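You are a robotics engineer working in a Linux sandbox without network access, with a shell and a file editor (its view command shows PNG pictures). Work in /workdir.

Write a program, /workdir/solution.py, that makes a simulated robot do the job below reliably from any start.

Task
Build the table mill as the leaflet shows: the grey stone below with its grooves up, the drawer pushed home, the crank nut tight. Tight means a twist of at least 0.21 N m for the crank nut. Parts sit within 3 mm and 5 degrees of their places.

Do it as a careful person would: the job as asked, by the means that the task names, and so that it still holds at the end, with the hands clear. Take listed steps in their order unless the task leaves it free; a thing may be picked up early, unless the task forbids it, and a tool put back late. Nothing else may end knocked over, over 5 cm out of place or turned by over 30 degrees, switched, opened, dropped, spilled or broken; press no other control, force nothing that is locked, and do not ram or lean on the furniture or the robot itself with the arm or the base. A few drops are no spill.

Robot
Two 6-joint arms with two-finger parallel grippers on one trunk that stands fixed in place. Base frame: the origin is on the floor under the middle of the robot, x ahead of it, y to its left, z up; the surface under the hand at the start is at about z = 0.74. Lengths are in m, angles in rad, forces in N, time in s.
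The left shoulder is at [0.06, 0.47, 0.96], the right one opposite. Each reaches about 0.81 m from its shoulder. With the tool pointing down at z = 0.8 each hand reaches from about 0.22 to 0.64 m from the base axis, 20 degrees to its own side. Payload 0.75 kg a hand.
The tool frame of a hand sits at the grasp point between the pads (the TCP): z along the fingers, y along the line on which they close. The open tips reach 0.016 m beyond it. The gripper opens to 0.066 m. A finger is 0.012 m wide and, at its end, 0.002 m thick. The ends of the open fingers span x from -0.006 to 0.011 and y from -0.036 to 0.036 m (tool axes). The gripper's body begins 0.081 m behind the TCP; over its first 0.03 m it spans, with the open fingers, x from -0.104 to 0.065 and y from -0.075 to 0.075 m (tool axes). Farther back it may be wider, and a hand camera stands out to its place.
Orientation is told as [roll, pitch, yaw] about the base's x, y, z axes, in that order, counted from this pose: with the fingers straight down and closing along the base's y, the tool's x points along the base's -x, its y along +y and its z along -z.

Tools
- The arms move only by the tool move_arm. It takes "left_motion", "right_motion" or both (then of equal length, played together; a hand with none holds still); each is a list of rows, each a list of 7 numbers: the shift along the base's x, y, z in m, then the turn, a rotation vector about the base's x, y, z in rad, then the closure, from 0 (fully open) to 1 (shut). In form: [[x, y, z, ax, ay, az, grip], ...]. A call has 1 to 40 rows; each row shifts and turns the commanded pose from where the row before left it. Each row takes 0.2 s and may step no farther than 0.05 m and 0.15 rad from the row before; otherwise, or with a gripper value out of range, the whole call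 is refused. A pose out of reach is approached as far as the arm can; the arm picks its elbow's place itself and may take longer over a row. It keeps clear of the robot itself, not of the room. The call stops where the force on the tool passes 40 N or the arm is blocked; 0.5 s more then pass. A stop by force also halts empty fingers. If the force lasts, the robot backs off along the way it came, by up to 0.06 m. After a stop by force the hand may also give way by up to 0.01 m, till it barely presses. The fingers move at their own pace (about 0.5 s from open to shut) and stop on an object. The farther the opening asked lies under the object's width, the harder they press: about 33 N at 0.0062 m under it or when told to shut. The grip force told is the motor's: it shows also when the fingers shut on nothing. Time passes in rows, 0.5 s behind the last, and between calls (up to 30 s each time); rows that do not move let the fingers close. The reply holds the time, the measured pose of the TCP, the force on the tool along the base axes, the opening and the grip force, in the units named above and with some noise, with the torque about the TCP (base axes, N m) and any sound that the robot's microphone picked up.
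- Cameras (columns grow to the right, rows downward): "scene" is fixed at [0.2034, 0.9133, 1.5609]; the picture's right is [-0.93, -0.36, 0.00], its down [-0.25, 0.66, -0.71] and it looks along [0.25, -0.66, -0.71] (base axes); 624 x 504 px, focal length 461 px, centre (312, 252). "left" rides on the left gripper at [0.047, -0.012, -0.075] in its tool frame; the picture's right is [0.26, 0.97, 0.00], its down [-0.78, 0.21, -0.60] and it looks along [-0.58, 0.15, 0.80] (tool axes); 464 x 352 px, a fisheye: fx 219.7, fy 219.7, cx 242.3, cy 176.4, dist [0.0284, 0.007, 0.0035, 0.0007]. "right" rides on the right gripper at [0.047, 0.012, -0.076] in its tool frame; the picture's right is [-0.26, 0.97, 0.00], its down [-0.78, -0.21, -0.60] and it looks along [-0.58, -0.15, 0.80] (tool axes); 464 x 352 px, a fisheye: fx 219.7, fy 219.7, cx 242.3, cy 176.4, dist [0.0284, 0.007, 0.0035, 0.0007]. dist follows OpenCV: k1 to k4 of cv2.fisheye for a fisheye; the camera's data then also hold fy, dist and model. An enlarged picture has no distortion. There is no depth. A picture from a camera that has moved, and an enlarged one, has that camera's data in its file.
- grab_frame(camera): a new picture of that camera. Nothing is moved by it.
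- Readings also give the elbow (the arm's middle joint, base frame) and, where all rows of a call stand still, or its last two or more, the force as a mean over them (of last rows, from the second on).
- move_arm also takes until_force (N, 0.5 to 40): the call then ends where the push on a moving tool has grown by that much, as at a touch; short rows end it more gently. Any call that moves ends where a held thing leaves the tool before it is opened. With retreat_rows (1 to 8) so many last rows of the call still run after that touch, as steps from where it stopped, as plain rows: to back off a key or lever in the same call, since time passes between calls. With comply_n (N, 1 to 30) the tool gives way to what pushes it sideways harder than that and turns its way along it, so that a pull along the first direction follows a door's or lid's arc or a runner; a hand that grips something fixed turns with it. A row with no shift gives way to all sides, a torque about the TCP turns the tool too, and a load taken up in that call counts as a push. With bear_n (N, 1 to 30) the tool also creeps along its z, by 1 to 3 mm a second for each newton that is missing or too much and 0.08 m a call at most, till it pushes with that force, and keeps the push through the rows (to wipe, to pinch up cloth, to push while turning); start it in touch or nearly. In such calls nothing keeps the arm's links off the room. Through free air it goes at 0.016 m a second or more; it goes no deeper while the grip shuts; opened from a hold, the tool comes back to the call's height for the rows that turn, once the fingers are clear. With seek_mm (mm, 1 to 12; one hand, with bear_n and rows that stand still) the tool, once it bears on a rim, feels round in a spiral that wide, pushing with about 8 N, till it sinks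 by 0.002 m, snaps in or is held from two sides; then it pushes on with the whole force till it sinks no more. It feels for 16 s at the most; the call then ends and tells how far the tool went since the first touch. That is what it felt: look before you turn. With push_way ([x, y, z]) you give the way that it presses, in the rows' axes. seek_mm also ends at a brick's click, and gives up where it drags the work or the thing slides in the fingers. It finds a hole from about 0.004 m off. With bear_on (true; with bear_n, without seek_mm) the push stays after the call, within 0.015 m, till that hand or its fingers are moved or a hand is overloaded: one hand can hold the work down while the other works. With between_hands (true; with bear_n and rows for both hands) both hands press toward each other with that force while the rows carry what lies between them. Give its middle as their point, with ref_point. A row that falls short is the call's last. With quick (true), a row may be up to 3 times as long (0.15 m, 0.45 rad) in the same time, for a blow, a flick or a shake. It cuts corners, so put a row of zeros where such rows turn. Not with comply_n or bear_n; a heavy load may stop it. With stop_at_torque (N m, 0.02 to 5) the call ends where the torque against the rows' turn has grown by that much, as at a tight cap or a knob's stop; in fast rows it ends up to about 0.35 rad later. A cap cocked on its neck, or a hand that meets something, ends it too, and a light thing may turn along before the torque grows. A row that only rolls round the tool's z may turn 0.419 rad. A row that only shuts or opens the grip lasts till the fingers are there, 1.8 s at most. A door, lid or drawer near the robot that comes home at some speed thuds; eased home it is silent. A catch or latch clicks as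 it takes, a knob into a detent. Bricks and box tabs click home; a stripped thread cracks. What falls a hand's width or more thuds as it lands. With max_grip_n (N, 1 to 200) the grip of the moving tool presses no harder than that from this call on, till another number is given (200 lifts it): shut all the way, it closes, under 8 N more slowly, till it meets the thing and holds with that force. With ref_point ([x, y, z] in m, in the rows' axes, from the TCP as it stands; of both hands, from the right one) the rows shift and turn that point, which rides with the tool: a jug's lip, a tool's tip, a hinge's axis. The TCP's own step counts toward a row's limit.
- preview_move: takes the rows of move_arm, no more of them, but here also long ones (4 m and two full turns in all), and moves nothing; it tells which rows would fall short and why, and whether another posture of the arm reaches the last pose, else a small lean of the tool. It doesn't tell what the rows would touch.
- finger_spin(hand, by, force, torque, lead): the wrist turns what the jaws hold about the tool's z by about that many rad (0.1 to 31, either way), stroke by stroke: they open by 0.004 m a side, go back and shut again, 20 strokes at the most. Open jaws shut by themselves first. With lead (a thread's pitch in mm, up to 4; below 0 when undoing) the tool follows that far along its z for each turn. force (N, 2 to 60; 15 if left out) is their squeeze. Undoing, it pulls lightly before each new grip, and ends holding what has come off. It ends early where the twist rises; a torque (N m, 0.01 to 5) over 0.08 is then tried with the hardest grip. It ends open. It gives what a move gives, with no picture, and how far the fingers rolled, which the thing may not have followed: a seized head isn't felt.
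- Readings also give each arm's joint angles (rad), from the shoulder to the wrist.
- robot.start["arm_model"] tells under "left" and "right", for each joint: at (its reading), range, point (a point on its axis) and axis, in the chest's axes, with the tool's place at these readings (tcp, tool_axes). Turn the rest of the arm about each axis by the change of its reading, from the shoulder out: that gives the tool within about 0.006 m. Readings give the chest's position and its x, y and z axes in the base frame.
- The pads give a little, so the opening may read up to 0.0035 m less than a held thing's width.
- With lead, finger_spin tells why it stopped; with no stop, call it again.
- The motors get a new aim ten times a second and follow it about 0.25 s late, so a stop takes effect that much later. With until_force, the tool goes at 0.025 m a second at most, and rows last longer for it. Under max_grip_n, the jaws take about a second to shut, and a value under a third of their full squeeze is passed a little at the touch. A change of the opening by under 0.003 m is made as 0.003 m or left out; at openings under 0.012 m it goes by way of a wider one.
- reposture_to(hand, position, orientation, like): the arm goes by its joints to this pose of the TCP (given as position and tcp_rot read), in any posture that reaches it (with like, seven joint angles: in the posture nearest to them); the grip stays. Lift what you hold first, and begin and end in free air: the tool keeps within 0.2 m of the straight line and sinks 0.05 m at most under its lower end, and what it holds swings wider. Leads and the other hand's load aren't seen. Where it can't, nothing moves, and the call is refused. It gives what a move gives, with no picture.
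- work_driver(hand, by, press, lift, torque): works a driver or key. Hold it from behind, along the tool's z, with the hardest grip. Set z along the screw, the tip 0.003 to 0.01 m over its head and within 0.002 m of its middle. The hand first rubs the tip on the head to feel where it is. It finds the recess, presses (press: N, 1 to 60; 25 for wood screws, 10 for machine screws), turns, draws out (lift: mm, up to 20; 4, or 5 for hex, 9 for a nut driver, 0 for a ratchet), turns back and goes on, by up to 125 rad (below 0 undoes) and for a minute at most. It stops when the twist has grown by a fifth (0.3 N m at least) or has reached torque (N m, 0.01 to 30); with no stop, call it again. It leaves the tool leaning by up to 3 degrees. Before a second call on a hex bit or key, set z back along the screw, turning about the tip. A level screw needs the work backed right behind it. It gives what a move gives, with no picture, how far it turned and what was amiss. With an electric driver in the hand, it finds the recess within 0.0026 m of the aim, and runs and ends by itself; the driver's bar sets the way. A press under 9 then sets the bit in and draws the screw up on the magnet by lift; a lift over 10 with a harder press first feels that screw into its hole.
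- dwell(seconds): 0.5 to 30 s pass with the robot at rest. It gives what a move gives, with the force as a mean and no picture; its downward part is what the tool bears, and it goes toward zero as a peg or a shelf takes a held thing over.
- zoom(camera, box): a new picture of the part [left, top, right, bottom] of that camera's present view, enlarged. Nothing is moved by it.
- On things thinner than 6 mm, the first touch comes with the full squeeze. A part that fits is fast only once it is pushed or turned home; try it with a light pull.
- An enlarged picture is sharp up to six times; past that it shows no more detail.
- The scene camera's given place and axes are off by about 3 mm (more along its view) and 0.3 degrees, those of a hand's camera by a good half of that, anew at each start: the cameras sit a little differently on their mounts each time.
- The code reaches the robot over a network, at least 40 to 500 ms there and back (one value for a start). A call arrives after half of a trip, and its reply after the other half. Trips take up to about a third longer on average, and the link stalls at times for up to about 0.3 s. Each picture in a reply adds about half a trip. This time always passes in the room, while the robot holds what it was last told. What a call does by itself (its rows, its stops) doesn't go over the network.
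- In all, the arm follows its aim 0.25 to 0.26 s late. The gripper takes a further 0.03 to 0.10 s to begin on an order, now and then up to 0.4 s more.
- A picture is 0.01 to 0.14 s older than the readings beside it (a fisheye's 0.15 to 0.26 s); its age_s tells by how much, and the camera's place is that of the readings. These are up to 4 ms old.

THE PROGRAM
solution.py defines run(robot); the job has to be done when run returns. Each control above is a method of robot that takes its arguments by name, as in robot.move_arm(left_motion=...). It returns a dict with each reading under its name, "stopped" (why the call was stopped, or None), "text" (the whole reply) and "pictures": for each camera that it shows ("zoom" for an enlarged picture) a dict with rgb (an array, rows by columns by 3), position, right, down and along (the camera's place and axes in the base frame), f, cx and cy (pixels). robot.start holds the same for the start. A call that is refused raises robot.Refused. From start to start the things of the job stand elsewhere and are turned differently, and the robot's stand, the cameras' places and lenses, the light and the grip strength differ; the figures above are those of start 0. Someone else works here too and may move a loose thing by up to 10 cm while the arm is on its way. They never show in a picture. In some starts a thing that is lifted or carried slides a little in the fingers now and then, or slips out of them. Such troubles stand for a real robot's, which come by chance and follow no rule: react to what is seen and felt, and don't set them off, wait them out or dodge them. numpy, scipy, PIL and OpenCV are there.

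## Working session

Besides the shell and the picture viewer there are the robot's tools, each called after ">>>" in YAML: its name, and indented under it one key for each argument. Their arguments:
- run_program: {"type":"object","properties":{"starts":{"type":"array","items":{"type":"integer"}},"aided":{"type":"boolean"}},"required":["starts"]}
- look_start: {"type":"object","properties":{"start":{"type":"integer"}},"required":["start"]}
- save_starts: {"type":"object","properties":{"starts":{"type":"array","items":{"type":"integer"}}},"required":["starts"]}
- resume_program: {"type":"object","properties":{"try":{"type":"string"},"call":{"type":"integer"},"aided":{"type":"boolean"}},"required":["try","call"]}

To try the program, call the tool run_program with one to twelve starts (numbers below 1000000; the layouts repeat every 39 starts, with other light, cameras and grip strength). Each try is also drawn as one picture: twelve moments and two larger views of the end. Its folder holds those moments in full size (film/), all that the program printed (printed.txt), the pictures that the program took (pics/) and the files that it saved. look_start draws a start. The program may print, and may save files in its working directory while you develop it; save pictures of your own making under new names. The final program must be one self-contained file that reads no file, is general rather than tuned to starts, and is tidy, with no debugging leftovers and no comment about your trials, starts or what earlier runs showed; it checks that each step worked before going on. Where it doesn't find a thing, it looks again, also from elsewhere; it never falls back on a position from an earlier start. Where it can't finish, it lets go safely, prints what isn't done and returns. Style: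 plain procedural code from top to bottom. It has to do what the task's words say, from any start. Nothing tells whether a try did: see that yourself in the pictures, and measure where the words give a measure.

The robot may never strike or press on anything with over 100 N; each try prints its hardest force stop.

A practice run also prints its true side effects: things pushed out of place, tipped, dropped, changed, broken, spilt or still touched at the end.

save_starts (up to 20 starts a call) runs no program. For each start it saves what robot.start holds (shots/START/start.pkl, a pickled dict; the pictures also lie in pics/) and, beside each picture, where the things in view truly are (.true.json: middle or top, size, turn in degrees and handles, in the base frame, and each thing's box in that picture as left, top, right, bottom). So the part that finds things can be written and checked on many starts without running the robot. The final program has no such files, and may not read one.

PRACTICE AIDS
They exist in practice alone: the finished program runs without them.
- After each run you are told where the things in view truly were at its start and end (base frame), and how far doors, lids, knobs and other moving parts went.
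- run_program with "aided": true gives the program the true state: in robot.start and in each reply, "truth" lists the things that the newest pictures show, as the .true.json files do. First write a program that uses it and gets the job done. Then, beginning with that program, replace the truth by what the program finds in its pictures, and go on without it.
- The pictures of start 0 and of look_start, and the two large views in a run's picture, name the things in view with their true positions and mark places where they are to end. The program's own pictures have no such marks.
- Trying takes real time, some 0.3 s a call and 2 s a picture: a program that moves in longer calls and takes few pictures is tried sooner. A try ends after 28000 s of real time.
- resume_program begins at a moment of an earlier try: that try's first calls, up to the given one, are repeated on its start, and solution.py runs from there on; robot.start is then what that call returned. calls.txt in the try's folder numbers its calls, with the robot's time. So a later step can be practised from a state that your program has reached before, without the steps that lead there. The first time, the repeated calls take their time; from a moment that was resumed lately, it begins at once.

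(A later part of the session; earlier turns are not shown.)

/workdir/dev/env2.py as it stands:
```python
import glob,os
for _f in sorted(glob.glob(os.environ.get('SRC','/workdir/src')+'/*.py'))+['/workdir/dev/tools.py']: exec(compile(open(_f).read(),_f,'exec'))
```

```bash
cd /workdir && cat src/60_plan.py; cat tmp/t2.py
```

```text
# ---------------------------------------------------------------- room and reach

LEAST = np.array([-2.2, -1.2, 0.50, -2.6, 0.15, -2.95])
MOST = np.array([2.2, 1.19, 2.85, 2.6, 2.12, 2.95])
EASE = np.array([0.2, 0.1, 0.15, 0.3, 0.12, 0.15])      # how far from its limits a joint is at ease
BACK_OFF = 0.045


def tree(m):
    if 'tree' not in m:
        m['tree'] = cKDTree(dots(m, 0.375 * m['grain']))
    return m['tree']


def off_platform(points):
    """How far the points are from the robot's own platform, less the margin that the arms keep from it."""
    out = points[..., [0, 2]] - [0.18, 0.83]
    return norm(np.maximum(out, 0)) - 0.014


def gap(moving, fixed, most=0.012, floor=False):
    """The least distance, up to most, between two lists of bodies; with floor, also to table, mat and platform."""
    points = [apply(T, dots(m, m['grain'])) for m, T in moving]
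    sizes = [np.full(len(p), 0.4 * m['grain'] - 0.5 * MM) for p, (m, _) in zip(points, moving)]
    centres = np.array([apply(T, m['centre']) for m, T in moving])
    radii = np.array([m['radius'] for m, _ in moving])
    if floor:
        for p, size in zip(points, sizes):
            if p[:, 2].min() < MAT_TOP + most + size[0]:
                under = np.hypot(p[:, 2] - MAT_TOP, norm(beyond_mat(p)))
                most = min(most, np.minimum(under, p[:, 2] - TABLE_TOP).min() - size[0])
            most = min(most, off_platform(p).min())
    for m, T in fixed:
        near = np.nonzero(norm(centres - apply(T, m['centre'])) < radii + m['radius'] + most)[0]
        if len(near) and most > 0:
            p = (np.concatenate([points[i] for i in near]) - T[:3, 3]) @ T[:3, :3]
            size = np.concatenate([sizes[i] for i in near])
            close = (np.abs(p - m['centre']) - m['half']).max(1) < most + size
            if close.any():
                distance = tree(m).query(p[close], distance_upper_bound=most + size[close].max())[0]
                most = min(most, (distance - size[close]).min())
    return most


def fixed_bodies(*but):
    return all_but('mat', *but) + [(PEDESTAL, pose(arm['shoulder'])) for arm in ARM.values()]


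def strain(hand, T):
    """How awkward it is for the arm to hold each pose; infinite where it can't."""
    q = joints_for(hand, T)
    room = np.minimum(q - LEAST, MOST - q)
    cost = 5 * np.exp(-np.abs(room) / EASE).sum(-1) + 0.1 * q[..., 3] ** 2 + 0.02 * q[..., 5] ** 2
    return np.where((room > 0).all(-1), cost, np.inf)


def cheapest(costs, check, tries):
    """The option with the least sum of its cost and of what check(index) adds, which is dear to ask.
    check returns a cost and a result; so does this. After setbacks the choice is varied by RIG['whim']."""
    ranks = costs + RIG['whim'] * np.random.default_rng(round(10 * RIG['whim'])).random(costs.shape)
    least, best = np.inf, (np.inf, None)
    for i in np.argsort(ranks, axis=None)[:tries]:
        if ranks.flat[i] >= least - 0.15:
            break
        more, result = check(*np.unravel_index(i, costs.shape))
        if ranks.flat[i] + more < least:
            least, best = ranks.flat[i] + more, (costs.flat[i] + more, result)
    return best


def tightness(distance):
    return 6 * np.exp(-distance / (2.5 * MM)) if distance > 1.2 * MM else np.inf


# ---------------------------------------------------------------- grasps

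def twins(name):
    """The turns that leave a part looking the same."""
    fold = FOLD[kind(name)]
    return np.array([pose(R=rot_z(2 * np.pi * k / fold)) for k in range(fold)])


def jaw_range(points, side, half):
    """How far in and out one finger can go from this half opening, and how far up it it first touches."""
    x, y, up = points[:, 0] / MM, side * points[:, 1] / MM, 16 - points[:, 2] / MM
    on = (up > 0) & (up < 97) & (x > np.maximum(-1.6 - 0.365 * up, -28)) & (x < np.minimum(8.5 + 0.22 * up, 29))
    inner, outer = y[on] - np.minimum(0.1 * up[on], 6), y[on] - np.minimum(1 + 0.47 * up[on], 27)
    within = outer < half
    if not within.any():
        return np.inf, 0, 0
    first = np.where(within, inner, -np.inf).argmax()
    return inner[first], outer[~within].min(initial=33), up[on][first]


def grasps(name):
    """The ways to hold a part: the tool's pose in the part's frame, the width, the opening, and a cost."""
    m = MESH[kind(name)]
    if 'grasps' in m:
        return m['grasps']
    found = []
    for centre, heading_, width, depth, cost in PINCHES[kind(name)]:
        centre = np.array(centre) * MM
        points = tree(m).data[norm(tree(m).data - centre) < 0.105]
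        y, across = (UP, np.array([1.0, 0, 0])) if heading_ is None else (rot_z(heading_ * DEG)[:, 0], -UP)
        for angle in np.arange(-180, 180, 7.5) * DEG:
            for closing in (y, -y):
                z = rot(y * angle) @ across
                G = pose(centre, np.c_[np.cross(closing, z), closing, z]) @ pose([-2.5 * MM, 0, (depth - 16) * MM])
                local = apply(inv(G), points)
                (a, a_out, a_up), (b, b_out, b_up) = [jaw_range(local, side, width / 2 + 3) for side in (1, -1)]
                spare = min(a_out - a, b_out - b)
                if abs(a + b - width) > 3.5 or max(a_up, b_up) > 26 or spare < 3.5:
                    continue
                G = G @ pose([0, (a - b) / 2 * MM, 0])
                opening = (a + b + 2 * min(0.55 * spare if spare < 12 else spare, 7)) * MM
                if gap(hand_bodies(G, opening)[4:], [(m, np.eye(4))]) > 4 * MM:
                    found.append((G, (a + b) * MM, opening, cost + 4 * np.exp(-spare / 3)))
    m['grasps'] = dict(zip(('G', 'width', 'opening', 'cost'), map(np.array, zip(*found))))
    return m['grasps']


def alike(name, i):
    """Which grasps are much the same as grasp i."""
    G = grasps(name)['G']
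    off = G - twins(name)[:, None] @ G[i]
    return ((norm(off[..., :3, 3]) < 0.014) & (norm(off[..., :3, 2]) < 0.3) & (norm(off[..., :3, 0]) < 1)).any(0)


def tilt_cost(name, T):
    return (6.0 if name in HEAVY else 1.0) * np.arccos(np.clip(-T[..., 2, 2], -1, 1)) ** 2


def over_floor(T):
    """Whether the hand, roughly, stays off the table and the platform at each pose."""
    corners = np.array([(x, side * y, z) for x, y, z in ((3, 2, 16), (65, 24, -70), (-105, 23, -81), (0, 76, -81))
                        for side in (-1, 1)]) * MM
    points = np.swapaxes(T[..., :3, :3] @ corners.T + T[..., :3, 3:], -1, -2)
    return np.minimum(points[..., 2] - TABLE_TOP, off_platform(points)).min(-1) > 1 * MM


def hold_costs(hand, name, T, rise):
    """The cost of holding the part with the tool at each pose, and that much higher."""
    cost = np.maximum(strain(hand, T), strain(hand, shifted(T, rise * UP))) + tilt_cost(name, T)
    return np.where(over_floor(T), cost, np.inf)


def way_out(hand, T, opening, part, others):
    """The best way for the open hand to leave T or come to it: a cost for its narrowness, and the shift."""
    fore = link_bodies(hand, joints_for(hand, T))[1:]
    here = gap(hand_bodies(T, opening) + fore, others, floor=True)
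    best = np.inf, None
    for length, extra in ((BACK_OFF, 0), (1.7 * BACK_OFF, 4)):
        for away in length * np.array([unit(UP - T[:3, 2]), UP, -T[:3, 2]]):
            start = extra + 0.3 * strain(hand, shifted(T, away))
            cost, least, near = start + tightness(here), here, 2.5 * MM
            if cost < best[0] - 0.2 and gap(hand_bodies(shifted(T, away), opening), [part]) > 5 * MM:
                for share in (0.15, 0.4, 0.7, 1):
                    if cost < best[0] - 0.2:
                        bodies = hand_bodies(shifted(T, share * away), opening)
                        least, near = gap(bodies, others, least, True), gap(bodies, [part], near)
                        cost = start + tightness(least) + min(tightness(near + 1 * MM) - tightness(3.5 * MM), 10)
                if cost < best[0] - 0.2:
                    best = cost, away
    return best


def hold_of(hand):
    return ARM[hand]['in_hand'], ARM[hand]['width']


def plan_setting(hand, name, seats, rise, hold=None, hover=0.0):
    """How the hand can lower the part from that high onto one of the seats, or to hover over it, and leave.
    hold: the part's pose in the hand and its width there, if not the present ones."""
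    in_hand, width = hold or hold_of(hand)
    T = shifted(seats, hover * UP) @ inv(in_hand)
    others = fixed_bodies(name)

    def check(k):
        part = MESH[kind(name)], T[k] @ in_hand
        for spare in (0.011, 0.007, 0.004):
            opening = np.clip(width + spare, 0.0125, FULL_OPENING)
            if gap(hand_bodies(T[k], opening)[:4], others, 3 * MM) == 3 * MM:
                break
        cost, away = way_out(hand, T[k], opening, part, others)
        if cost < np.inf:
            cost += tightness(min(gap(hand_bodies(shifted(T[k], share * rise * UP), width), others)
                                  for share in (0.3, 0.65, 1))) / 2
        return cost, dict(seat=seats[k], opening=opening, away=away)

    return cheapest(hold_costs(hand, name, T, rise), check, 8)


def finishing(name, seats, rise):
    """For each hand and grasp, the cost of setting the part on a seat: a lower bound, and a way to ask exactly."""
    g = grasps(name)
    bound = {hand: hold_costs(hand, name, seats[:, None] @ g['G'], rise).min(0) + g['cost'] for hand in ARM}
    known = {}

    def exactly(hand, i):
        if (hand, i) not in known:
            known[hand, i] = plan_setting(hand, name, seats, rise, (inv(g['G'][i]), g['width'][i]))[0] + g['cost'][i]
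        return known[hand, i]

    return bound, exactly


def plan_taking(hand, name, i, at, others):
    """How the hand can take the part, which lies at that pose, with grasp i."""
    g = grasps(name)
    T = at @ twins(name) @ g['G'][i]

    def check(k):
        cost, away = way_out(hand, T[k], g['opening'][i], (MESH[kind(name)], at), others)
        return cost, dict(hand=hand, G=inv(at) @ T[k], width=g['width'][i], opening=g['opening'][i], away=away)

    return cheapest(hold_costs(hand, name, T, 0.04), check, 10)


def taking_bounds(hand, name, at):
    """Lower bounds of plan_taking's cost for poses of the part (first axes) and grasps (last axis)."""
    T = at[..., None, None, :, :] @ (twins(name)[:, None] @ grasps(name)['G'])
    return hold_costs(hand, name, T, 0.04).min(-2)


def plan_direct(name, at, finish, tries=60):
    """The best way to take the part so that the same hand can set it in its place."""
    bound, exactly = finish
    hands, others = list(ARM), fixed_bodies(name)
    costs = np.array([taking_bounds(hand, name, at) + bound[hand] for hand in hands])

    def check(h, i):
        cost, taking = plan_taking(hands[h], name, i, at, others)
        return cost + (exactly(hands[h], i) if taking else 0) - costs[h, i], taking

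    return cheapest(costs, check, tries)


def plan_handover(giver, name, finish, hold):
    """Where in the air the other hand can take the part over so that it can then set it in its place."""
    (bound, exactly), (in_hand, width) = finish, hold
    taker, g, m = OTHER[giver], grasps(name), MESH[kind(name)]
    useful = [i for i in np.argsort(bound[taker])[:70] if bound[taker][i] < bound[taker].min() + 3]
    if not useful:
        return np.inf, None
    side, opening = 1 if giver == 'left' else -1, min(width + 0.012, FULL_OPENING)
    tools = np.array([pose([x, side * y, z], pointing(side * az, tilt, roll))
                      for x, y, z in ((0.30, 0.04, 1.0), (0.36, 0.06, 1.04)) for az in (-110, -85, -60, -35)
                      for tilt in (15, 40, 65) for roll in range(0, 360, 45)])
    giving = strain(giver, tools) + 0.5 * np.array([lean(T @ in_hand) for T in tools]) ** 2
    holds = (twins(name)[::2 if FOLD[kind(name)] == ROUND else 1, None] @ g['G'][useful]).reshape(-1, 4, 4)
    which = np.tile(useful, len(holds) // len(useful))
    own = hand_bodies(inv(in_hand), opening)
    backs = np.array([[0, 0, -20], [0, 0, -95], [-75, 0, -100], [0, 60, -95], [0, -60, -95]]) * MM
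    apart = norm((holds[:, None, :3, :3] @ backs[..., None])[..., None, :, 0] + holds[:, None, None, :3, 3]
                 - apply(inv(in_hand), backs)).min((1, 2))
    crowding = np.where(apart > 0.04, 8 * np.exp(-apart / 0.04), np.inf)
    costs = giving[:, None] + strain(taker, (tools @ in_hand)[:, None] @ holds) + bound[taker][which] + crowding
    others, between = fixed_bodies(name), {}

    def check(t, k):
        i, at = which[k], tools[t] @ in_hand
        if k not in between:
            between[k] = min(gap(hand_bodies(holds[k] @ pose([0, 0, -back]), g['opening'][i]), own, 0.04)
                             for back in (0, 0.02))
        if between[k] < 0.012 or exactly(taker, i) == np.inf:
            return np.inf, None
        T = at @ holds[k]
        first = hand_bodies(tools[t], opening) + link_bodies(giver, joints_for(giver, tools[t]))[1:]
        second = hand_bodies(T, g['opening'][i]) + link_bodies(taker, joints_for(taker, T))[1:]
        if gap(first + second + [(m, at)], others, 0.04, True) < 0.035:
            return np.inf, None
        coming, away = way_out(taker, T, g['opening'][i], (m, at), first)
        leaving, back = way_out(giver, tools[t], opening, (m, at), second)
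        cost = coming + leaving + exactly(taker, i) - bound[taker][i] + 8 * np.exp(-between[k] / 0.012)
        return cost, dict(tool=tools[t], opening=opening, away=back,
                          taking=dict(hand=taker, G=holds[k], width=g['width'][i], opening=g['opening'][i], away=away))

    costs[costs > np.partition(costs, 2, axis=0)[2]] = np.inf
    return cheapest(costs, check, 300)


def leg_stands():
    """The holes in which a leg can stand: those of the rack, then those of the base."""
    return np.array([PLACE['rack'] @ pose([0, 0.075 - 0.05 * k, 0]) for k in range(4)]
                    + [PLACE['base'] @ pose(np.array([x, y, 45]) * MM) for x, y in LEG_HOLES])


def free_spots(name, reach):
    """Spots on the mat with that much room round them, and a cost for the want of more."""
    spots = grid(apply(PLACE['mat'], [-0.07, -0.1, 0]), 0.42, 0.03)
    rim = np.array([R[:, 0] for R in QUARTERS]) * reach * 0.8
    spots = spots[norm(beyond_mat(spots[:, None] + rim)).max(1) == 0]
    taken = cKDTree(np.concatenate([apply(T, dots(body, 8 * MM)) for body, T in fixed_bodies(name)])[:, :2])
    room = taken.query(spots[:, :2])[0] - reach
    return spots[room > 0.005], 3 * np.exp(-room[room > 0.005] / 0.015)


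def free_places(name):
    """Where the part can be put down upright (turns, places), and a cost for the want of room there."""
    m = MESH[kind(name)]
    if kind(name) in ('leg', 'spindle'):
        filled = [T[:3, 3] for body, T in all_but(name) if body is m]
        holes = leg_stands() if kind(name) == 'leg' else [PLACE['block']]
        holes = [T for T in holes if all(norm(T[:3, 3] - p) > 0.01 for p in filled)]
        return np.array(holes).reshape(-1, 4, 4) @ twins(name)[:, None], 3
    spots, crowding = free_spots(name, norm(m['V'][:, :2] - m['mass_centre'][:2]).max())
    return np.array([laid(m, rot_z(yaw * DEG), spots) for yaw in range(0, 360, 30)]), crowding


def plan_staging(hand, name, finish, hold):
    """Where the hand can put the part down so that it can be taken anew and set in its place."""
    (seats, crowding), in_hand = free_places(name), hold[0]
    if not seats.size:
        return np.inf, None
    setting = hold_costs(hand, name, seats @ inv(in_hand), 0.04) + crowding
    best = np.argsort(setting, axis=0)[:2]
    seats = np.take_along_axis(seats, best[..., None, None], 0).reshape(-1, 4, 4)
    setting = np.take_along_axis(setting, best, 0).ravel()
    bounds = np.array([min((taking_bounds(h, name, seat) + finish[0][h]).min() for h in ARM) if cost < 8 else np.inf
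                       for seat, cost in zip(seats, setting)])

    def check(k):
        cost, plan = plan_setting(hand, name, seats[k:k + 1], 0.04, hold, 2 * MM)
        if plan:
            cost += plan_direct(name, seats[k], finish, 20)[0] - bounds[k]
        return cost - hold_costs(hand, name, seats[k] @ inv(in_hand), 0.04), plan

    return cheapest(setting + bounds, check, 6)


def plan_passing(hand, name, finish, hold=None):
    """The better of handing the part over and of putting it down for a new grasp."""
    hold = hold or hold_of(hand)
    cost, plan = plan_handover(hand, name, finish, hold)
    if cost > 8:
        staged, staging = plan_staging(hand, name, finish, hold)
        if staged < cost:
            return staged, staging
    return cost, plan


def plan_laying(hand, name, hold):
    """Where on the mat the hand can lay the part down, as upright and as near to the other hand as may be."""
    m = MESH[kind(name)]
    spots, crowding = free_spots(name, m['radius'] + 0.01)
    lies = rests(name) + [PLACE[name][:3, :3]]
    seats = np.array([laid(m, rot_z(yaw * DEG) @ lie, spots) for lie in lies for yaw in range(0, 360, 30)])
    costs = (hold_costs(hand, name, seats @ inv(hold[0]), 0.05) + crowding + 4 * (1 - seats[..., 2, 2])
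             + 12 * np.maximum(norm(spots - ARM[OTHER[hand]]['shoulder']) - 0.6, 0))

    def check(i, k):
        cost, plan = plan_setting(hand, name, seats[i, k:k + 1], 0.05, hold, 8 * MM)
        return cost - hold_costs(hand, name, seats[i, k] @ inv(hold[0]), 0.05), plan

    return cheapest(costs, check, 60)


def plan_fetching(name, seats, rise):
    """How to take the part from where it lies: for one hand's work if that is easy enough, else to pass it on, and
    failing that to lay it down another way."""
    finish = finishing(name, seats, rise)
    best = plan_direct(name, PLACE[name], finish)
    if best[0] < 9:
        return best
    hands, others, g = list(ARM), fixed_bodies(name), grasps(name)
    costs = np.array([taking_bounds(hand, name, PLACE[name]) + g['cost'] for hand in hands])
    costs += 0.8 * np.random.default_rng(0).random(costs.shape)
    asked, useless = 0, np.zeros(costs.shape, bool)
    for h, i in zip(*np.unravel_index(np.argsort(costs, axis=None)[:400], costs.shape)):
        if costs[h, i] + 4 > best[0] or asked >= (5 if best[0] < 30 else 14):
            break
        cost, taking = (np.inf, None) if useless[h, i] else plan_taking(hands[h], name, i, PLACE[name], others)
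        if cost + 4 < best[0]:
            hold = inv(taking['G']), taking['width']
            onward = plan_passing(hands[h], name, finish, hold)[0]
            if min(onward, best[0]) > 30:
                onward = 30 + plan_laying(hands[h], name, hold)[0]
            cost += g['cost'][i] + onward + 1
            asked += 1
            useless[h] |= alike(name, i) & (cost > 16)
            if cost < best[0]:
                best = cost, taking
    return best


# ---------------------------------------------------------------- ways through the air

def load_bodies(hand, q):
    """What of the arm can run into things, with the part that it holds."""
    arm = ARM[hand]
    T = tool_pose(hand, q)
    held = [(MESH[kind(arm['held'])], T @ arm['in_hand'])] if arm['held'] else []
    return hand_bodies(T, arm['width']) + link_bodies(hand, q)[1:] + held


def plan_way(hand, goal):
    """Postures through which the arm gets to the goal clear of everything; None if none are found.
    Routes are grown from both ends, first upward and toward the shoulder, then at random, until two can be joined."""
    start = ARM[hand]['q']
    others = fixed_bodies(ARM[hand]['held']) + arm_bodies(OTHER[hand])
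    ends = [(q, gap(load_bodies(hand, q), others, 0.03, True)) for q in (start, goal)]
    rng = np.random.default_rng(round(10 * RIG['whim']))

    def clear(a, b, margin):
        for share in rng.permutation(np.linspace(0, 1, int(stretch(hand, a, b) / 0.015) + 2)[1:]):
            q = a + share * (b - a)
            need = min(margin, *[0.8 * room - 1 * MM + 0.25 * stretch(hand, q, end) for end, room in ends])
            if need > 0 and gap(load_bodies(hand, q), others, need, True) < need:
                return False
        return True

    def drawn_back(q, up, back, scatter):
        T = shifted(chain(hand, q)[0], scatter * rng.normal(size=3) * [0.05, 0.05, 0])
        for pull in np.arange(back, back + 0.2, 0.02):
            drawn = solve(hand, T[:3, 3] + up * UP - pull * rot_z(q[0])[:, 0], T[:3, :3])
            if drawn[2] > min(q[2], 0.7):
                break
        drawn[3:] += scatter * rng.normal(size=3) * [0.1, 0.1, 0.2]
        return np.clip(drawn, np.minimum(LEAST, q), np.maximum(MOST, q))

    def length(route):
        return sum(stretch(hand, a, b) for a, b in zip(route, route[1:]))

    if clear(start, goal, 0.028):
        return [goal]
    shifts = [(up, back) for up in (0.01, 0.03, 0.07, 0.12, 0.18, 0.25) for back in (0, 0.06, 0.14)]
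    outward, inward, tried = [[start]], [[goal]], set()
    for attempt, margin in enumerate((0.028, 0.028, 0.024, 0.02, 0.016, 0.016, 0.012, 0.012)):
        for routes in (outward, inward):
            stems = [routes[rng.integers(len(routes)) * (rng.random() < 0.5)] for _ in shifts]
            grown = [stem + [drawn_back(stem[-1], *shift, attempt > 0)] for stem, shift in zip(stems, shifts)]
            routes += [route for route in grown if clear(*route[-2:], margin)]
        ways = {(i, k): a + b[::-1] for i, a in enumerate(outward) for k, b in enumerate(inward) if (i, k) not in tried}
        for i, k in sorted(ways, key=lambda pair: length(ways[pair]))[:350]:
            tried.add((i, k))
            if clear(outward[i][-1], inward[k][-1], margin):
                return ways[i, k][1:]
    return None


def posed_bodies(hand, poses, width):
    """The bodies of the hand and forearm at each of the poses."""
    return [body for T in poses for body in hand_bodies(T, width) + link_bodies(hand, joints_for(hand, T))]


def plan_lookout(hand, points, busy, sight, steep=0.45):
    """A pose, well clear of the busy bodies, from which the hand's camera sees the points from across that sight,
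    looking down about so steeply (the sine)."""
    target, arm = points.mean(0), ARM[hand]
    turns = np.array([pointing(az, tilt, roll) for az in range(-150, 151, 15) for tilt in (0, 15, 30, 50)
                      for roll in (0, 90, 180, 270)])
    looks = turns @ [-0.68, 0, 0.73]
    distances = np.array([0.22, 0.28, 0.35, 0.45])[:, None]
    T = np.tile(np.eye(4), (len(distances), len(turns), 1, 1))
    T[..., :3, :3] = turns
    T[..., :3, 3] = target - distances[..., None] * looks - turns @ arm['mount'][:3, 3]
    costs = (strain(hand, T) + 5 * distances + 2 * (looks @ sight) ** 2 + 4 * (looks[:, 2] + steep) ** 2
             + 0.3 * norm(joints_for(hand, T) - arm['q']))
    costs[T[..., 2, 3] < MAT_TOP + (0.16 if missing() else 0.09)] = np.inf
    others = fixed_bodies() + busy

    def check(d, k):
        bodies = posed_bodies(hand, [T[d, k]], FULL_OPENING)
        if gap(bodies[:6] + bodies[7:], others, 0.05, True) < 0.05:
            return np.inf, None
        unseen = hidden(apply(T[d, k], arm['mount'][:3, 3]), points, others).mean()
        return 4 * unseen + hidden(RIG['scene']['T'][:3, 3], points, bodies).mean(), T[d, k]

    return cheapest(costs, check, 150)[1]
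exec(open('dev/mock.py').read())
def tl(T): return round(np.degrees(np.arccos(-T[2,2])))
only=[a for a in sys.argv[1:] if not a.isdigit()]
for s in [int(a) for a in sys.argv[1:] if a.isdigit()]:
    load_start(s); PLACE.update(true_places(s)); out=[]
    for name,(_,rise,_) in STEPS.items():
        if name not in PLACE: continue
        seat=seat_of(name); seats=seat@twins(name); t=time.time(); rise=rise*MM+.02
        if not only or kind(name) in only:
            cost,tk=plan_fetching(name,seats,rise); txt=f'{name}:{cost:.1f}'
            if tk:
                h=tk['hand']; txt+=f" {h[0]}{tl(PLACE[name]@tk['G'])}"; hold=inv(tk['G']),tk['width']
                c,p=plan_setting(h,name,seats,rise,hold)
                if c>12:
                    c,p=plan_passing(h,name,finishing(name,seats,rise),hold)
                    if p and 'taking' in p: txt+=f" >H{tl(seat@p['taking']['G'])}"
                    elif p: txt+=f" >S{(p['seat'][:2,3]*1e3).round().astype(int)}"
            out.append(txt+(f' ({time.time()-t:.0f}s)' if time.time()-t>4 else ''))
        PLACE[name]=seat if name!='drawer' else seat@pose([.069,0,0])
    if not only or 'strokes' in only:
        t=time.time()
        try:
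            r=plan_strokes(); out.append(f"strokes {r[0][0]} tilt {tl(r[1])} az {np.degrees(heading(r[1][:3,2])):.0f} camz {r[1][2,0]:.2f} ({time.time()-t:.0f}s)")
        except Setback as e: out.append(str(e))
    print(s,' | '.join(out),flush=True)
```

```bash
cd /workdir && cat src/70_act.py src/75_finish.py
```

```text
# ---------------------------------------------------------------- taking and setting down

TIPS = np.array([2.5, 0, 10]) * MM      # between the fingertips, in the tool's frame
SHUT = 1.2 * MM                         # fingers that read less hold nothing
HOVER = 1.0 * MM                        # how far over its seat a part is let go


def choose_home(hand):
    """A posture in which the arm hides little of the table from the scene camera."""
    side = 1 if hand == 'left' else -1
    options = np.array([(-1.4, 0.3)] + [(waist, out) for waist in (1.1, 1.5, 1.7, 1.9) for out in (0.3, 0.44)])
    homes = [pose(ARM[hand]['shoulder'], rot_z(side * waist)) @ pose([out, 0, 0.17], TOOL_DOWN)
             for waist, out in options]
    spots = np.concatenate([grid([0.47, y], 0.21, 0.03) for y in (-0.2, 0.1, 0.4)])
    hides = [hidden(RIG['scene']['T'][:3, 3], spots, posed_bodies(hand, [T], FULL_OPENING)).mean() for T in homes]
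    ARM[hand]['home'] = homes[np.argmin(20 * np.array(hides) + options @ [0.1, 6])]


def go_home(hand):
    travel(hand, ARM[hand]['home'])


def travel(hand, T):
    """Takes the tool to T through free air."""
    vias, other = plan_way(hand, joints_for(hand, T)), OTHER[hand]
    if vias is None and not ARM[other]['held'] and norm(miss(other, ARM[other]['home'])[:3]) > 0.05:
        pass_through(other, plan_way(other, joints_for(other, ARM[other]['home'])))
        vias = plan_way(hand, joints_for(hand, T))
    pass_through(hand, vias)


def pass_through(hand, vias):
    """Goes from posture to posture, slowly where the arm is nearly stretched."""
    if vias is None:
        raise Setback(f'there is no clear way for the {hand} arm')
    arm = ARM[hand]
    path = [arm['q']]
    arm['aim'] = arm['q'] + arm['slack'] + droop(hand, arm['q'])
    for a, b in zip(path + vias, vias):
        for share in np.linspace(0, 1, int(stretch(hand, a, b) / (0.022 if arm['held'] else 0.03)) + 3)[1:]:
            q = a + (b - a) * share * share * (3 - 2 * share)
            path += list(np.linspace(path[-1], q, 2 + (q[2] < 0.9) + (q[2] < 0.7))[1:])
    follow(hand, path[1:], 1)
    arm['sag'] = arm['aim'] - arm['q'] - arm['slack']


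def make_room(hand, busy):
    """Gets the idle hand out of the way of the busy bodies."""
    if gap(arm_bodies(hand), busy, 0.045) < 0.045:
        go_home(hand)


def sees(hand, points, busy, sight):
    """Whether the hand's camera has a good view of the points from where it is, and from across that sight."""
    T = lens_of(hand)['T']
    look = points.mean(0) - T[:3, 3]
    covered = hidden(T[:3, 3], points, fixed_bodies() + busy + hand_bodies(tool_pose(hand), FULL_OPENING, False))
    facing = unit(look) @ T[:3, 2] > 0.85 and abs(unit(look) @ sight) < 0.75
    return facing and norm(look) < 0.42 and covered.mean() < 0.3


def stand_by(hand, busy, points, sight):
    """Takes the idle hand, if it can, to where it sees the points and is clear of the busy bodies."""
    if not sees(hand, points, busy, sight):
        T = plan_lookout(hand, points, busy + arm_bodies(OTHER[hand]), sight)
        vias = None if T is None else plan_way(hand, joints_for(hand, T))
        if vias:
            ARM[hand]['grip'] = 0.0
            pass_through(hand, vias)


def check_hold(hand, cameras=(), scale=1.0):
    """Sees how the part sits in the hand. It can shift between the fingers, and swivel about their closing line."""
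    name, T = ARM[hand]['held'], tool_pose(hand)
    if ARM[hand]['width'] < SHUT:
        raise Setback(f'the {kind(name)} has slipped out of the {hand} hand')
    tips = apply(T, TIPS)
    prior = np.kron(np.eye(2), T[:3, :3]) @ spread_of([2 * MM, 1 * MM, 2 * MM], [0.025, 0.05, 0.03])
    swivels = [twist(np.r_[0, 0, 0, angle * T[:3, 1]], tips) for angle in (-1.2, -0.8, -0.4, 0.4, 0.8, 1.2)]
    if not measure(name, views(name, hand, cameras), scale * prior, tips, motions=swivels):
        raise Setback(f'the {kind(name)} is not to be made out in the {hand} hand')


def has_moved(T, before):
    way = difference(T, before)
    return norm(way[:3]) > 0.01 or norm(way[3:]) > 0.2


def reach_round(name, taking, prior):
    """Brings the open hand from nearby round the part, guided by its camera."""
    hand, away, planned = taking['hand'], taking['away'], PLACE[name]
    for cameras, share in ((['scene'], 0.4), ([], 0)):
        confirm(name, hand, cameras, prior * (1 if cameras else 0.5))
        if has_moved(PLACE[name], planned):
            raise Setback(f'the {kind(name)} has moved')
        T = PLACE[name] @ taking['G']
        if share:
            settle(hand, shifted(T, 0.9 * away), 3 * MM, TIPS, 3, 0.016)
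            left = slide(hand, shifted(T, share * away), 0.015, point=TIPS)
        else:
            settle(hand, shifted(T, 0.35 * away), 1.8 * MM, TIPS, 3, 0.035)
            left = slide(hand, T, 0.007, point=TIPS, askew=0.05)
        if left > 3.5 * MM:
            raise Setback(f'the {hand} hand met something on its way to the {kind(name)}')
    settle(hand, T, 1.2 * MM, TIPS, 3, 0.05)


def back_away(hand, opening, away):
    """Opens the fingers and draws them clear."""
    T = tool_pose(hand)
    set_opening(hand, opening)
    slide(hand, shifted(T, 0.3 * away), 0.007, point=TIPS, askew=0.06)
    slide(hand, shifted(T, away), 0.018, point=TIPS, askew=0.06)


def close_on(name, taking, prior):
    """Takes hold of the part, from the mat or from the other hand."""
    hand, arm, giver = taking['hand'], ARM[taking['hand']], holder(name)
    arm['grip'] = float(max(0, 1 - taking['opening'] / FULL_OPENING))
    near = shifted(PLACE[name] @ taking['G'], taking['away'])
    travel(hand, near)
    try:
        reach_round(name, taking, prior)
        in_hand = inv(tool_pose(hand)) @ PLACE[name]
        set_opening(hand, 0)
        if abs(arm['width'] - taking['width'] + 1.5 * MM) > 4 * MM or arm['width'] < SHUT:
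            raise Setback(f'the {hand} hand missed the {kind(name)}')
    except Setback:
        gone_in = norm(miss(hand, near)[:3]) / norm(taking['away'])
        back_away(hand, taking['opening'], taking['away'] * np.clip(gone_in, 0.2, 1))
        raise
    in_hand[1, 3] = inv(taking['G'])[1, 3]
    if giver:
        ARM[giver]['held'] = None
    arm.update(held=name, in_hand=in_hand)
    carry_along(hand)


def lift(hand, height):
    point = ARM[hand]['in_hand'][:3, 3] if ARM[hand]['held'] else TIPS
    return slide(hand, shifted(tool_pose(hand), height * UP), 0.012, 20, point, 0.06)


def take(name, taking, rise):
    hand, T = taking['hand'], PLACE[name] @ taking['G']
    make_room(OTHER[hand], posed_bodies(hand, [T, shifted(T, taking['away'])], taking['opening']))
    close_on(name, taking, lying_prior(name, PLACE[name]))
    lift(hand, rise)
    if name not in HEAVY:
        check_hold(hand, ['scene'])


def hand_over(giver, plan):
    name, taker, planned = ARM[giver]['held'], OTHER[giver], ARM[giver]['in_hand']
    part = MESH[kind(name)], plan['tool'] @ planned
    make_room(taker, posed_bodies(giver, [plan['tool']], FULL_OPENING) + [part])
    travel(giver, plan['tool'])
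    settle(giver, plan['tool'], 4 * MM, tries=2, askew=0.04)
    check_hold(giver, ['scene'])
    if not has_moved(ARM[giver]['in_hand'], planned):
        close_on(name, plan['taking'], spread_of(2.5 * MM, 0.025))
        relax(giver)
        back_away(giver, plan['opening'], plan['away'])
        check_hold(taker, [giver])


def set_down(hand, plan, clear, entry, aside=0):
    """Lowers the held part onto its seat. From clear upward it is free of everything; at entry its fit begins, so
    far aside of the seat. Leaves it in the hand if it has slid there so that the plan no longer holds."""
    arm, name, seat, planned = ARM[hand], ARM[hand]['held'], plan['seat'], ARM[hand]['in_hand']
    m, cameras, (span, askew) = MESH[kind(name)], [OTHER[hand], 'scene'], FITS[kind(name)]
    last, drop = (-1.5 * MM, 0.9 * MM) if kind(name) in SLIM else (HOVER, 3.2 * MM)

    def tool_at(height, shift=0):
        return within_reach(hand, shifted(seat, height * UP + shift) @ inv(arm['in_hand']), foot())

    def foot():
        return arm['in_hand'][:3, 3]

    def height():
        """Of the fit's highest point over the seat."""
        return (PLACE[name] - seat)[2, 3] + span * MM * lean(inv(seat) @ PLACE[name])

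    def enter(lead, bias):
        settle(hand, tool_at(entry + 9 * MM, lead), 2 * MM, foot(), 4, min(askew, 0.025))
        slide(hand, tool_at(entry + 3 * MM, lead), 0.004, point=foot(), askew=1.25 * askew)
        settle(hand, tool_at(entry + 2 * MM, lead), 1.0 * MM, foot(), 4, 1.25 * askew)
        slide(hand, tool_at(max(entry - 10 * MM, HOVER), bias), 0.005, 5, foot(), 0.08)
        check_hold(hand, cameras)
        return height() < max(entry - 5 * MM, 3.2 * MM)

    def at_rest(leeway, lowered):
        off = difference(PLACE[name], seat)
        shares = norm(off[:2]) / (1.1 * MM), height() / max(drop, lowered * 0.8 * MM), norm(off[3:]) / askew
        return max(shares) < 1 + leeway

    def come_to_rest(leeway):
        for tries in range(4):
            if at_rest(tries * leeway, tries):
                return True
            if (PLACE[name] - seat)[2, 3] > 3 * MM:
                slide(hand, tool_at(HOVER), 0.005, 5, foot(), 1.5 * askew)
            settle(hand, tool_at(last), 0.9 * MM, foot(), 1, 0.75 * askew)
            reached = np.clip((PLACE[name] - seat)[2, 3], last, HOVER)
            settle(hand, tool_at(reached), 0.9 * MM, foot(), 2, 0.75 * askew)
            check_hold(hand, cameras, 0.5)
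        return at_rest(4 * leeway, 3)

    busy = posed_bodies(hand, [tool_at(0), tool_at(clear + 0.03), shifted(tool_at(0), plan['away'])], plan['opening'])
    make_room(OTHER[hand], busy)
    travel(hand, tool_at(clear + 0.03))
    stand_by(OTHER[hand], busy, apply(shifted(seat, entry * UP), dots(m, 0.012)),
             unit(apply(seat, m['centre']) - apply(tool_at(0), arm['mount'][:3, 3])))
    check_hold(hand, cameras)
    if has_moved(arm['in_hand'], planned):
        return
    settle(hand, tool_at(clear + 0.022), 2.5 * MM, foot(), 4, 0.014)
    if slide(hand, tool_at(entry + 12 * MM), 0.01, 10, foot()) > 8 * MM:
        lift(hand, clear - entry + 0.02)
        raise Setback(f'something is in the way of the {kind(name)}')
    bias = np.zeros(3)
    for attempt in range(7):
        check_hold(hand, cameras, 0.5)
        if has_moved(arm['in_hand'], planned):
            lift(hand, clear - entry + 0.02)
            return
        lead = aside + bias + rot_z(2.4 * attempt)[:, 0] * (attempt > 2) * 1.3 * MM
        if not enter(lead, bias):
            off = (PLACE[name] - seat)[:3, 3] - aside
            bias = np.clip(0.7 * bias - 0.5 * off * [1, 1, 0], -1.5 * MM, 1.5 * MM)
        elif come_to_rest((0.07 if kind(name) in SLIM else 0.25) * (1 + attempt)):
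            break
        relax(hand)
        slide(hand, tool_at(entry + 14 * MM, aside), 0.008, 10, foot())
    else:
        raise Setback(f'the {kind(name)} does not go onto its seat')
    relax(hand, np.eye(6)[0])
    arm['held'] = None
    PLACE[name][2, 3] = seat[2, 3]
    back_away(hand, plan['opening'], plan['away'])
    confirm(name, hand, cameras, spread_of(2 * MM, 0.025))


def put_away(hand):
    """Lowers what the hand holds onto a free spot of the mat, however it lies in the fingers, and lets go."""
    arm, name = ARM[hand], ARM[hand]['held']
    plan = plan_laying(hand, name, hold_of(hand))[1]
    if plan is None:
        raise Setback(f'there is no place to put the {kind(name)} down')
    T = plan['seat'] @ inv(arm['in_hand'])
    travel(hand, shifted(T, 0.06 * UP))
    slide(hand, shifted(T, 0.045 * UP), 0.008, point=TIPS)
    pushes = [arm['wrench'][2]]
    for height in np.arange(0.042, -0.012, -0.003):
        if pushes[-1] < np.median(pushes) + 4:
            nudge(hand, shifted(T, height * UP), TIPS, 0.1)
            pushes.append(arm['wrench'][2])
    relax(hand)
    arm['held'] = None
    back_away(hand, plan['opening'], plan['away'])


# ---------------------------------------------------------------- the drawer and the nut

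TIGHT = 0.34        # the twist that is put on the nut, N m; the task asks for 0.21
SWEEP = 44          # of one stroke on the nut, degrees
PAST_NUT = 0.038    # the opening at which the fingers swing back round the nut
PAST_KNOB = 0.026   # the opening at which they push the drawer
CRANK_PLAY = 0.06   # how far the crank may be turned from its place, rad; the task allows 0.087


def on_base(place, yaw=0):
    return PLACE['base'] @ pose(np.array(place) * MM, rot_z(yaw * DEG))


def seat_of(name):
    return on_base(STEPS[name][0], -90 if name == 'crank' else 0)


def plan_push():
    """How a hand can push the drawer: home or, where there is little room before it, a part of the way.
    Returns the hand, the tool's pose at the first touch, the point of it that touches, and the length of the push."""
    hands, others, ahead = list(ARM), fixed_bodies('drawer'), PLACE['base'][:3, 0]
    front = apply(PLACE['drawer'], np.array([-25.2, 0, 20]) * MM)
    way = (on_base(DRAWER_HOME) - PLACE['drawer'])[:3, 3] @ ahead
    turns = [PLACE['base'][:3, :3] @ pointing(0, tilt, roll) for tilt in range(-8, 57, 8) for roll in (0, 180)]
    corners = [max(np.array([[-1.6, 0, 16], [8.5, 0, 16]]) * MM, key=lambda p: R @ p @ ahead) for R in turns]
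    tools = np.array([pose(front - R @ p, R) for R, p in zip(turns, corners)])
    for share in (1, 0.6, 0.35):
        length = share * (way + 0.006)
        stages = [shifted(tools, along * ahead + up * UP)
                  for along, up in ((-0.015, 0.025), (-0.012, 0), (min(length, way), 0))]

        def check(h, k):
            room = min(gap(hand_bodies(T[k], PAST_KNOB), others, floor=True) for T in stages)
            return tightness(room - 1 * MM), (hands[h], tools[k], corners[k], length)

        plan = cheapest(np.array([np.max([strain(hand, T) for T in stages], 0) for hand in hands]), check, 36)[1]
        if plan:
            return plan
    return None


def clear_runners():
    """Puts aside the part that lies nearest to the drawer."""
    name = min(set(loose()) - {'drawer'}, key=lambda n: gap(bodies_of([n]), bodies_of(['drawer']), 0.15))
    taking = plan_direct(name, PLACE[name], finishing(name, PLACE[name][None], 0.045))[1]
    if taking is None:
        raise Setback('no hand can get at the drawer to push it')
    take(name, taking, 0.045)
    put_away(taking['hand'])
    confirm(name, taking['hand'], ['scene'], lying_prior(name, PLACE[name]))


def push_drawer(hand, tool, corner, length):
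    """Pushes the drawer with the fingertips on either side of its knob."""
    ahead = PLACE['base'][:3, 0]

    def tool_at(along, up=0.0):
        return shifted(tool, along * ahead + up * UP)

    make_room(OTHER[hand], posed_bodies(hand, [tool_at(-0.015, 0.025), tool_at(length)], PAST_KNOB))
    ARM[hand]['grip'] = 1 - PAST_KNOB / FULL_OPENING
    travel(hand, tool_at(-0.015, 0.025))
    calibrate(snap(hand))
    settle(hand, tool_at(-0.012), 2 * MM, corner, 4)
    slide(hand, tool_at(-0.004), 0.008, point=corner)
    if length > 0.018:
        slide(hand, tool_at(length - 0.014), 0.008, 5, corner, 0.1)
    pushed = length - slide(hand, tool_at(length), 0.003, 2, corner, 0.1)
    way = (on_base(DRAWER_HOME) - PLACE['drawer'])[:3, 3] @ ahead
    PLACE['drawer'] = shifted(PLACE['drawer'], np.clip(pushed, 0, way) * ahead)
    slide(hand, tool_at(max(pushed - 0.035, -0.015), 0.018), 0.015, point=corner, askew=0.1)
    check_base()
    confirm('drawer', hand, [OTHER[hand], 'scene'], spread_of([4 * MM, 1 * MM, 0.5 * MM], 0.01))


def crank_turn():
    return heading((inv(seat_of('crank')) @ PLACE['crank'])[:3, 0])


def crank_is_off():
    return abs(crank_turn()) > CRANK_PLAY


def turn_crank():
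    """Takes the crank by its handle and swings it round the stud into its place, unless the base turns with it."""
    base, prior = PLACE['base'], spread_of(1 * MM, [0.005, 0.005, 0.04])
    bound, exactly = finishing('crank', seat_of('crank')[None], 0)
    by_handle = {hand: np.where(grasps('crank')['G'][:, 0, 3] > 0.04, bound[hand], np.inf) for hand in ARM}
    taking = plan_direct('crank', PLACE['crank'], (by_handle, exactly))[1]
    if taking is None:
        raise Setback('no hand can get at the crank to turn it')
    hand, turn = taking['hand'], crank_turn()
    tools = [T @ taking['G'] for T in (PLACE['crank'], seat_of('crank'))]
    make_room(OTHER[hand], posed_bodies(hand, tools + [shifted(T, taking['away']) for T in tools], taking['opening']))
    close_on('crank', taking, prior)
    ARM[hand]['held'] = None
    try:
        for angle in np.linspace(turn, 0, int(abs(turn) / 0.08) + 2)[1:]:
            PLACE['crank'] = seat_of('crank') @ pose(R=rot_z(angle))
            settle(hand, PLACE['crank'] @ inv(ARM[hand]['in_hand']), (2 if angle else 0.6) * MM, TIPS, 4)
            check_base()
            if abs(difference(PLACE['base'], base)[5]) > 0.015:
                raise Setback('the crank is stuck')
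    finally:
        relax(hand, np.eye(6)[0])
        back_away(hand, taking['opening'], rot_z(crank_turn() - turn) @ taking['away'])
    confirm('crank', hand, ['scene'], prior)


def plan_strokes():
    """The hand, and its grasp on the nut, that can swing clockwise round the stud through a whole stroke."""
    hands, others, steps = list(ARM), fixed_bodies('nut'), range(SWEEP // 4 + 1)
    holds = np.array([[pose(14.5 * MM * UP, pointing(-az, tilt, roll)) @ pose([-2.5 * MM, 0, -12 * MM])
                       for tilt in range(14, 39, 3) for roll in (0, 180)] for az in range(0, 360, 4)])
    tools, known = on_base(NUT_HOME) @ holds, {}

    def room(k, i):
        if (k, i) not in known:
            known[k, i] = gap(hand_bodies(tools[k, i], PAST_NUT), others)
        return known[k, i]

    def check(h, k, i):
        cost = 2 * tightness(min(room((k + step) % len(holds), i) for step in steps) - 1 * MM)
        if cost == np.inf:
            return cost, None
        more, away = way_out(hands[h], tools[k, i], PAST_NUT, (MESH['nut'], on_base(NUT_HOME)), others)
        return cost + more, (hands[h], holds[k, i], away)

    each = np.array([hold_costs(hand, 'nut', tools, 0.008) for hand in hands])
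    plan = cheapest(np.max([np.roll(each, -step, 1) for step in steps], 0), check, 2000)[1]
    if plan is None:
        raise Setback('no hand has room to turn the nut')
    return plan


def tighten():
    """Runs the nut down its thread with a light grip, stroke by stroke, then turns it tight with a firm one.
    Returns whether it did: if the crank is seen to be turned from its place, the nut is left loose instead."""
    hand, G, away = plan_strokes()
    arm, point = ARM[hand], inv(G)[:3, 3]
    leads = np.zeros((2, 6))    # by how much the motors' aim has to lead the joints at the two ends of a stroke

    def height():
        return (PLACE['nut'] - on_base(NUT_HOME))[2, 3]

    def tool_at(angle):
        return shifted(on_base(NUT_HOME, -angle), height() * UP) @ G

    def lead():
        return arm['aim'] - arm['slack'] - droop(hand, arm['q']) - arm['q']

    def shares(angle):
        return np.array([SWEEP - angle, angle]) / SWEEP

    def learn(angle):
        """Takes over a part of what the joints' friction can explain, and all the rest: a stop resets the aim."""
        change = lead() - shares(angle) @ leads
        play = np.clip(change, -1.5 * FRICTION, 1.5 * FRICTION)
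        leads[:] += change - play + 0.4 * np.outer(shares(angle), play)

    def swing(end):
        """Turns the hand round the stud. Open, it goes higher on the way, to keep off the crank's handle."""
        start, free = -rotvec((tool_pose(hand) @ inv(tool_at(0)))[:3, :3])[2] / DEG, arm['grip'] < 1
        rises = np.array([0.6, 1, 1, 1, 1, 1, 0.5, 0]) * max(7 * MM - height(), 0) * free
        if free:
            learn(start)
        with suppress(Slip):
            follow(hand, [joints_for(hand, shifted(tool_at(angle), rise * UP)) + shares(angle) @ leads - lead()
                          for angle, rise in zip(np.linspace(start, end, 9)[1:], rises)], 2)
        if free:
            learn(end)

    def twist_felt():
        return (arm['wrench'][3:] + np.cross((tool_pose(hand) - PLACE['nut'])[:3, 3], arm['wrench'][:3]))[2]

    def look():
        check_base()
        pics, stud = views('nut', hand), PLACE['crank'][:3, 3]
        turns = [twist(np.r_[0, 0, 0, angle * UP], stud) for angle in (-0.35, 0.35)]
        if not measure('nut', pics, spread_of([0.6 * MM, 0.6 * MM, 1 * MM], [0, 0, 0.25]), motions=turns):
            raise Setback('the nut is not to be made out on its stud')
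        measure('crank', pics, spread_of([0.2 * MM, 0.2 * MM, 0], [0, 0, 0.06]), stud, motions=turns)

    def run_down():
        spare = 10
        for count in range(120):
            set_opening(hand, 0, max_grip_n=6)
            swing(SWEEP)
            RIG['friction'].append(twist_felt())
            set_opening(hand, PAST_NUT)
            swing(0)
            spare -= height() < 2 * MM
            if count % 4 == 0 or spare == 0:
                look()
            if spare == 0 or crank_is_off():
                return
        raise Setback('the nut does not run down its thread')

    def wring(wanted):
        """One stroke with the hardest grip, which ends where that twist is felt. Returns whether it was."""
        set_opening(hand, 0, max_grip_n=200)
        twists = [0.0]
        for step in np.diff([joints_for(hand, tool_at(angle)) for angle in range(0, SWEEP + 1, 4)], axis=0):
            if np.mean(twists[-2:]) < wanted:
                with suppress(Slip):
                    follow(hand, [arm['q'] + step / 2, arm['q'] + step], 2)
                twists.append(twist_felt())
        set_opening(hand, PAST_NUT)
        return np.mean(twists[-2:]) >= wanted

    def turn_tight():
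        for count in range(10):
            settle(hand, tool_at(0), 2.2 * MM, point)
            tight = wring(np.percentile(RIG['friction'], 25) + max(TIGHT - 0.02 * count, 0.26))
            check_base()
            swing(0)
            look()
            if tight or crank_is_off():
                return
        raise Setback('the nut does not get tight')

    def loosen():
        for _ in range(3):
            swing(SWEEP)
            set_opening(hand, 0, max_grip_n=200)
            swing(0)
            set_opening(hand, PAST_NUT)
            look()

    PLACE['nut'] = pose(PLACE['nut'][:3, 3], rot_z(heading(PLACE['nut'][:3, 0])))
    busy = posed_bodies(hand, [tool_at(0), tool_at(SWEEP), shifted(tool_at(0), away)], PAST_NUT)
    make_room(OTHER[hand], busy)
    arm['grip'] = 1 - PAST_NUT / FULL_OPENING
    travel(hand, shifted(tool_at(0), away))
    try:
        look()
        for share in (0.9, 0.4):
            settle(hand, shifted(tool_at(0), share * away), 2.5 * MM, point, 3)
        look()
        slide(hand, tool_at(0), 0.007, point=point)
        settle(hand, tool_at(0), 1.2 * MM, point, 3)
        leads += lead()
        for stage in (run_down, turn_tight):
            if not crank_is_off():
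                stage()
        tight = not crank_is_off()
        if not tight and height() < 2 * MM:
            loosen()
        return tight
    finally:
        set_opening(hand, PAST_NUT, max_grip_n=200)
        back_away(hand, PAST_NUT, away)
```

```bash
cd /workdir && export OMP_NUM_THREADS=1 OPENBLAS_NUM_THREADS=1 && cat dev/mock.py | head -60 && (time python3 tmp/t2.py $(seq 0 38) drawer rynd crank nut > tmp/plan_new.txt 2>&1) 2>&1 | grep real & 
cd /workdir && export OMP_NUM_THREADS=1 OPENBLAS_NUM_THREADS=1 && SRC=/workdir/tmp/src_054 python3 tmp/t2.py $(seq 0 38) drawer rynd crank nut > tmp/plan_old.txt 2>&1; wait; diff tmp/plan_old.txt tmp/plan_new.txt; wc -l tmp/plan_*.txt; head -5 tmp/plan_new.txt
```

```text
exec(open('/workdir/dev/env2.py').read())
NAME={'flour drawer':'drawer','bed stone':'bed','mill spindle':'spindle','iron rynd':'rynd','runner stone':'runner','stone case':'case','brass damsel':'damsel','turned leg':'leg','hopper frame':'frame','mill hopper':'hopper','hopper lid':'lid','crank handle':'crank','crank nut':'nut'}
YAW0={'drawer':90,'frame':90}
class Fake: pass
def load_start(s):
    r=Fake(); r.start=pickle.load(open(f'/workdir/shots/{s}/start.pkl','rb')); PLACE.clear(); connect(r); return r
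def true_places(s):
    ts=truth(s); sp=[t for t in ts if t['name']=='mill spindle'][0]['centre']; off=np.r_[sp[0]-.35,sp[1]-.52,0]
    B=pose(np.array([.525,.155,.752])+off)
    out=dict(base=B,mat=B,rack=B@pose([-.175,-.395,0]),block=B@pose([-.175,.365,0]))
    keep=dict(PLACE); PLACE.update(out)
    for k in range(4): out[f'leg{k+1}']=out['rack']@pose([0,.075-.05*k,0])
    for t in ts:
        n=NAME[t['name']]
        if n=='leg': continue
        m=MESH[n]; R=rot_z((t['yaw']+YAW0.get(n,0))*DEG)
        if t['tilt']>45: R=R@min(rests(n),key=lambda R:abs(np.degrees(np.arccos(R[2,2]))-t['tilt']))
        c=np.r_[t['centre'][:2],.752]+R@(m['mass_centre']-m['centre'])*[1,1,0]
        out[n]=laid(m,R,c[None])[0] if t['tilt'] else pose(np.r_[t['centre'][:2],.752]-R@(m['centre']*[1,1,0]),R)
    PLACE.clear(); PLACE.update(keep)
    return out
def load_state(path):
    s = pickle.load(open(path, 'rb')); ARM.update(s['ARM']); PLACE.clear(); PLACE.update(s['PLACE']); RIG.update(s['RIG'])
def load_pic(path):
    d=json.load(open(path[:-4]+'.json')); d=d.get('camera',d) if isinstance(d.get('camera'),dict) else d
    d['rgb']=np.array(Image.open(path).convert('RGB')); p=picture(d); p['image']=d['rgb']; cam=path.split('_')[-1][:-4]
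    if cam in ARM:
        take_reading(cam,p['T']@inv(ARM[cam]['told_mount'])); p['T']=lens_of(cam)['T']; p['robot']=robot_in_view(cam)
    return p
real	4m31.096s
6c6
< 5 drawer:2.4 l23 | rynd:2.8 l15 | crank:10.2 l30 >H38 (6s) | nut:2.9 r38
---
> 5 drawer:2.4 l23 | rynd:2.8 l15 | crank:10.2 l30 >H38 (7s) | nut:2.9 r38
11,12c11,12
< 10 drawer:3.6 r8 >S[332 -70] | rynd:2.5 l8 | crank:4.3 l45 | nut:2.9 r38
< 11 drawer:5.0 r15 >S[ 538 -360] | rynd:5.3 l45 | crank:6.3 r38 | nut:1.5 r23
---
> 10 drawer:3.6 r0 >S[332 -70] | rynd:2.5 l8 | crank:4.3 l45 | nut:2.9 r38
> 11 drawer:4.9 r0 >S[ 532 -370] (4s) | rynd:5.3 l45 | crank:6.3 r38 | nut:1.5 r23
15c15
< 14 drawer:5.1 r15 >S[338 -70] | rynd:2.5 l8 | crank:7.3 l38 | nut:2.9 r38
---
> 14 drawer:4.5 r8 >S[340 -65] | rynd:2.5 l8 | crank:7.3 l38 | nut:2.9 r38
17c17
< 16 drawer:5.0 r15 >S[332 -80] (4s) | rynd:3.0 l15 | crank:11.3 l30 >H30 (5s) | nut:2.0 r30
---
> 16 drawer:5.2 r15 >S[330 -82] | rynd:3.0 l15 | crank:11.3 l30 >H30 (5s) | nut:2.0 r30
21c21
< 20 drawer:4.6 r8 >S[338 -30] | rynd:2.7 l8 | crank:9.2 l8 >S[374 350] (5s) | nut:2.9 r38
---
> 20 drawer:4.3 r15 >S[332 -60] | rynd:2.7 l8 | crank:9.2 l8 >S[374 350] (5s) | nut:2.9 r38
24c24
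< 23 drawer:0.7 l8 | rynd:2.7 l8 | crank:11.9 l8 >H45 (4s) | nut:2.9 r38
---
> 23 drawer:0.7 l8 | rynd:2.7 l8 | crank:11.9 l8 >H45 (5s) | nut:2.9 r38
27c27
< 26 drawer:5.4 r8 >S[382 -80] | rynd:3.8 l30 | crank:10.0 l30 >H38 (5s) | nut:2.9 r38
---
> 26 drawer:8.3 r0 >S[385 -90] | rynd:3.8 l30 | crank:10.0 l30 >H38 (5s) | nut:2.9 r38
30c30
< 29 drawer:0.7 l0 | rynd:3.9 l30 | crank:10.4 l23 >H45 (4s) | nut:2.9 r38
---
> 29 drawer:0.7 l0 | rynd:3.9 l30 | crank:10.4 l23 >H45 | nut:2.9 r38
37c37
< 36 drawer:3.6 r15 >S[332 -60] | rynd:2.9 l15 | crank:4.4 l45 | nut:2.9 r38
---
> 36 drawer:4.2 r8 >S[340 -68] | rynd:2.9 l15 | crank:4.4 l45 | nut:2.9 r38
  39 tmp/plan_new.txt
  39 tmp/plan_old.txt
  78 total
0 drawer:1.0 l0 | rynd:2.8 l15 | crank:4.4 l45 | nut:2.9 r38
1 drawer:2.3 l23 | rynd:3.1 l25 | crank:5.6 l45 | nut:2.9 r38
2 drawer:2.3 l23 | rynd:3.0 l25 | crank:4.3 l45 | nut:2.9 r38
3 drawer:2.2 l8 | rynd:2.4 l8 | crank:4.3 l45 | nut:2.9 r38
4 drawer:0.7 l0 | rynd:3.1 l15 | crank:16.4 l0 >S[344 270] (6s) | nut:2.0 r30
```

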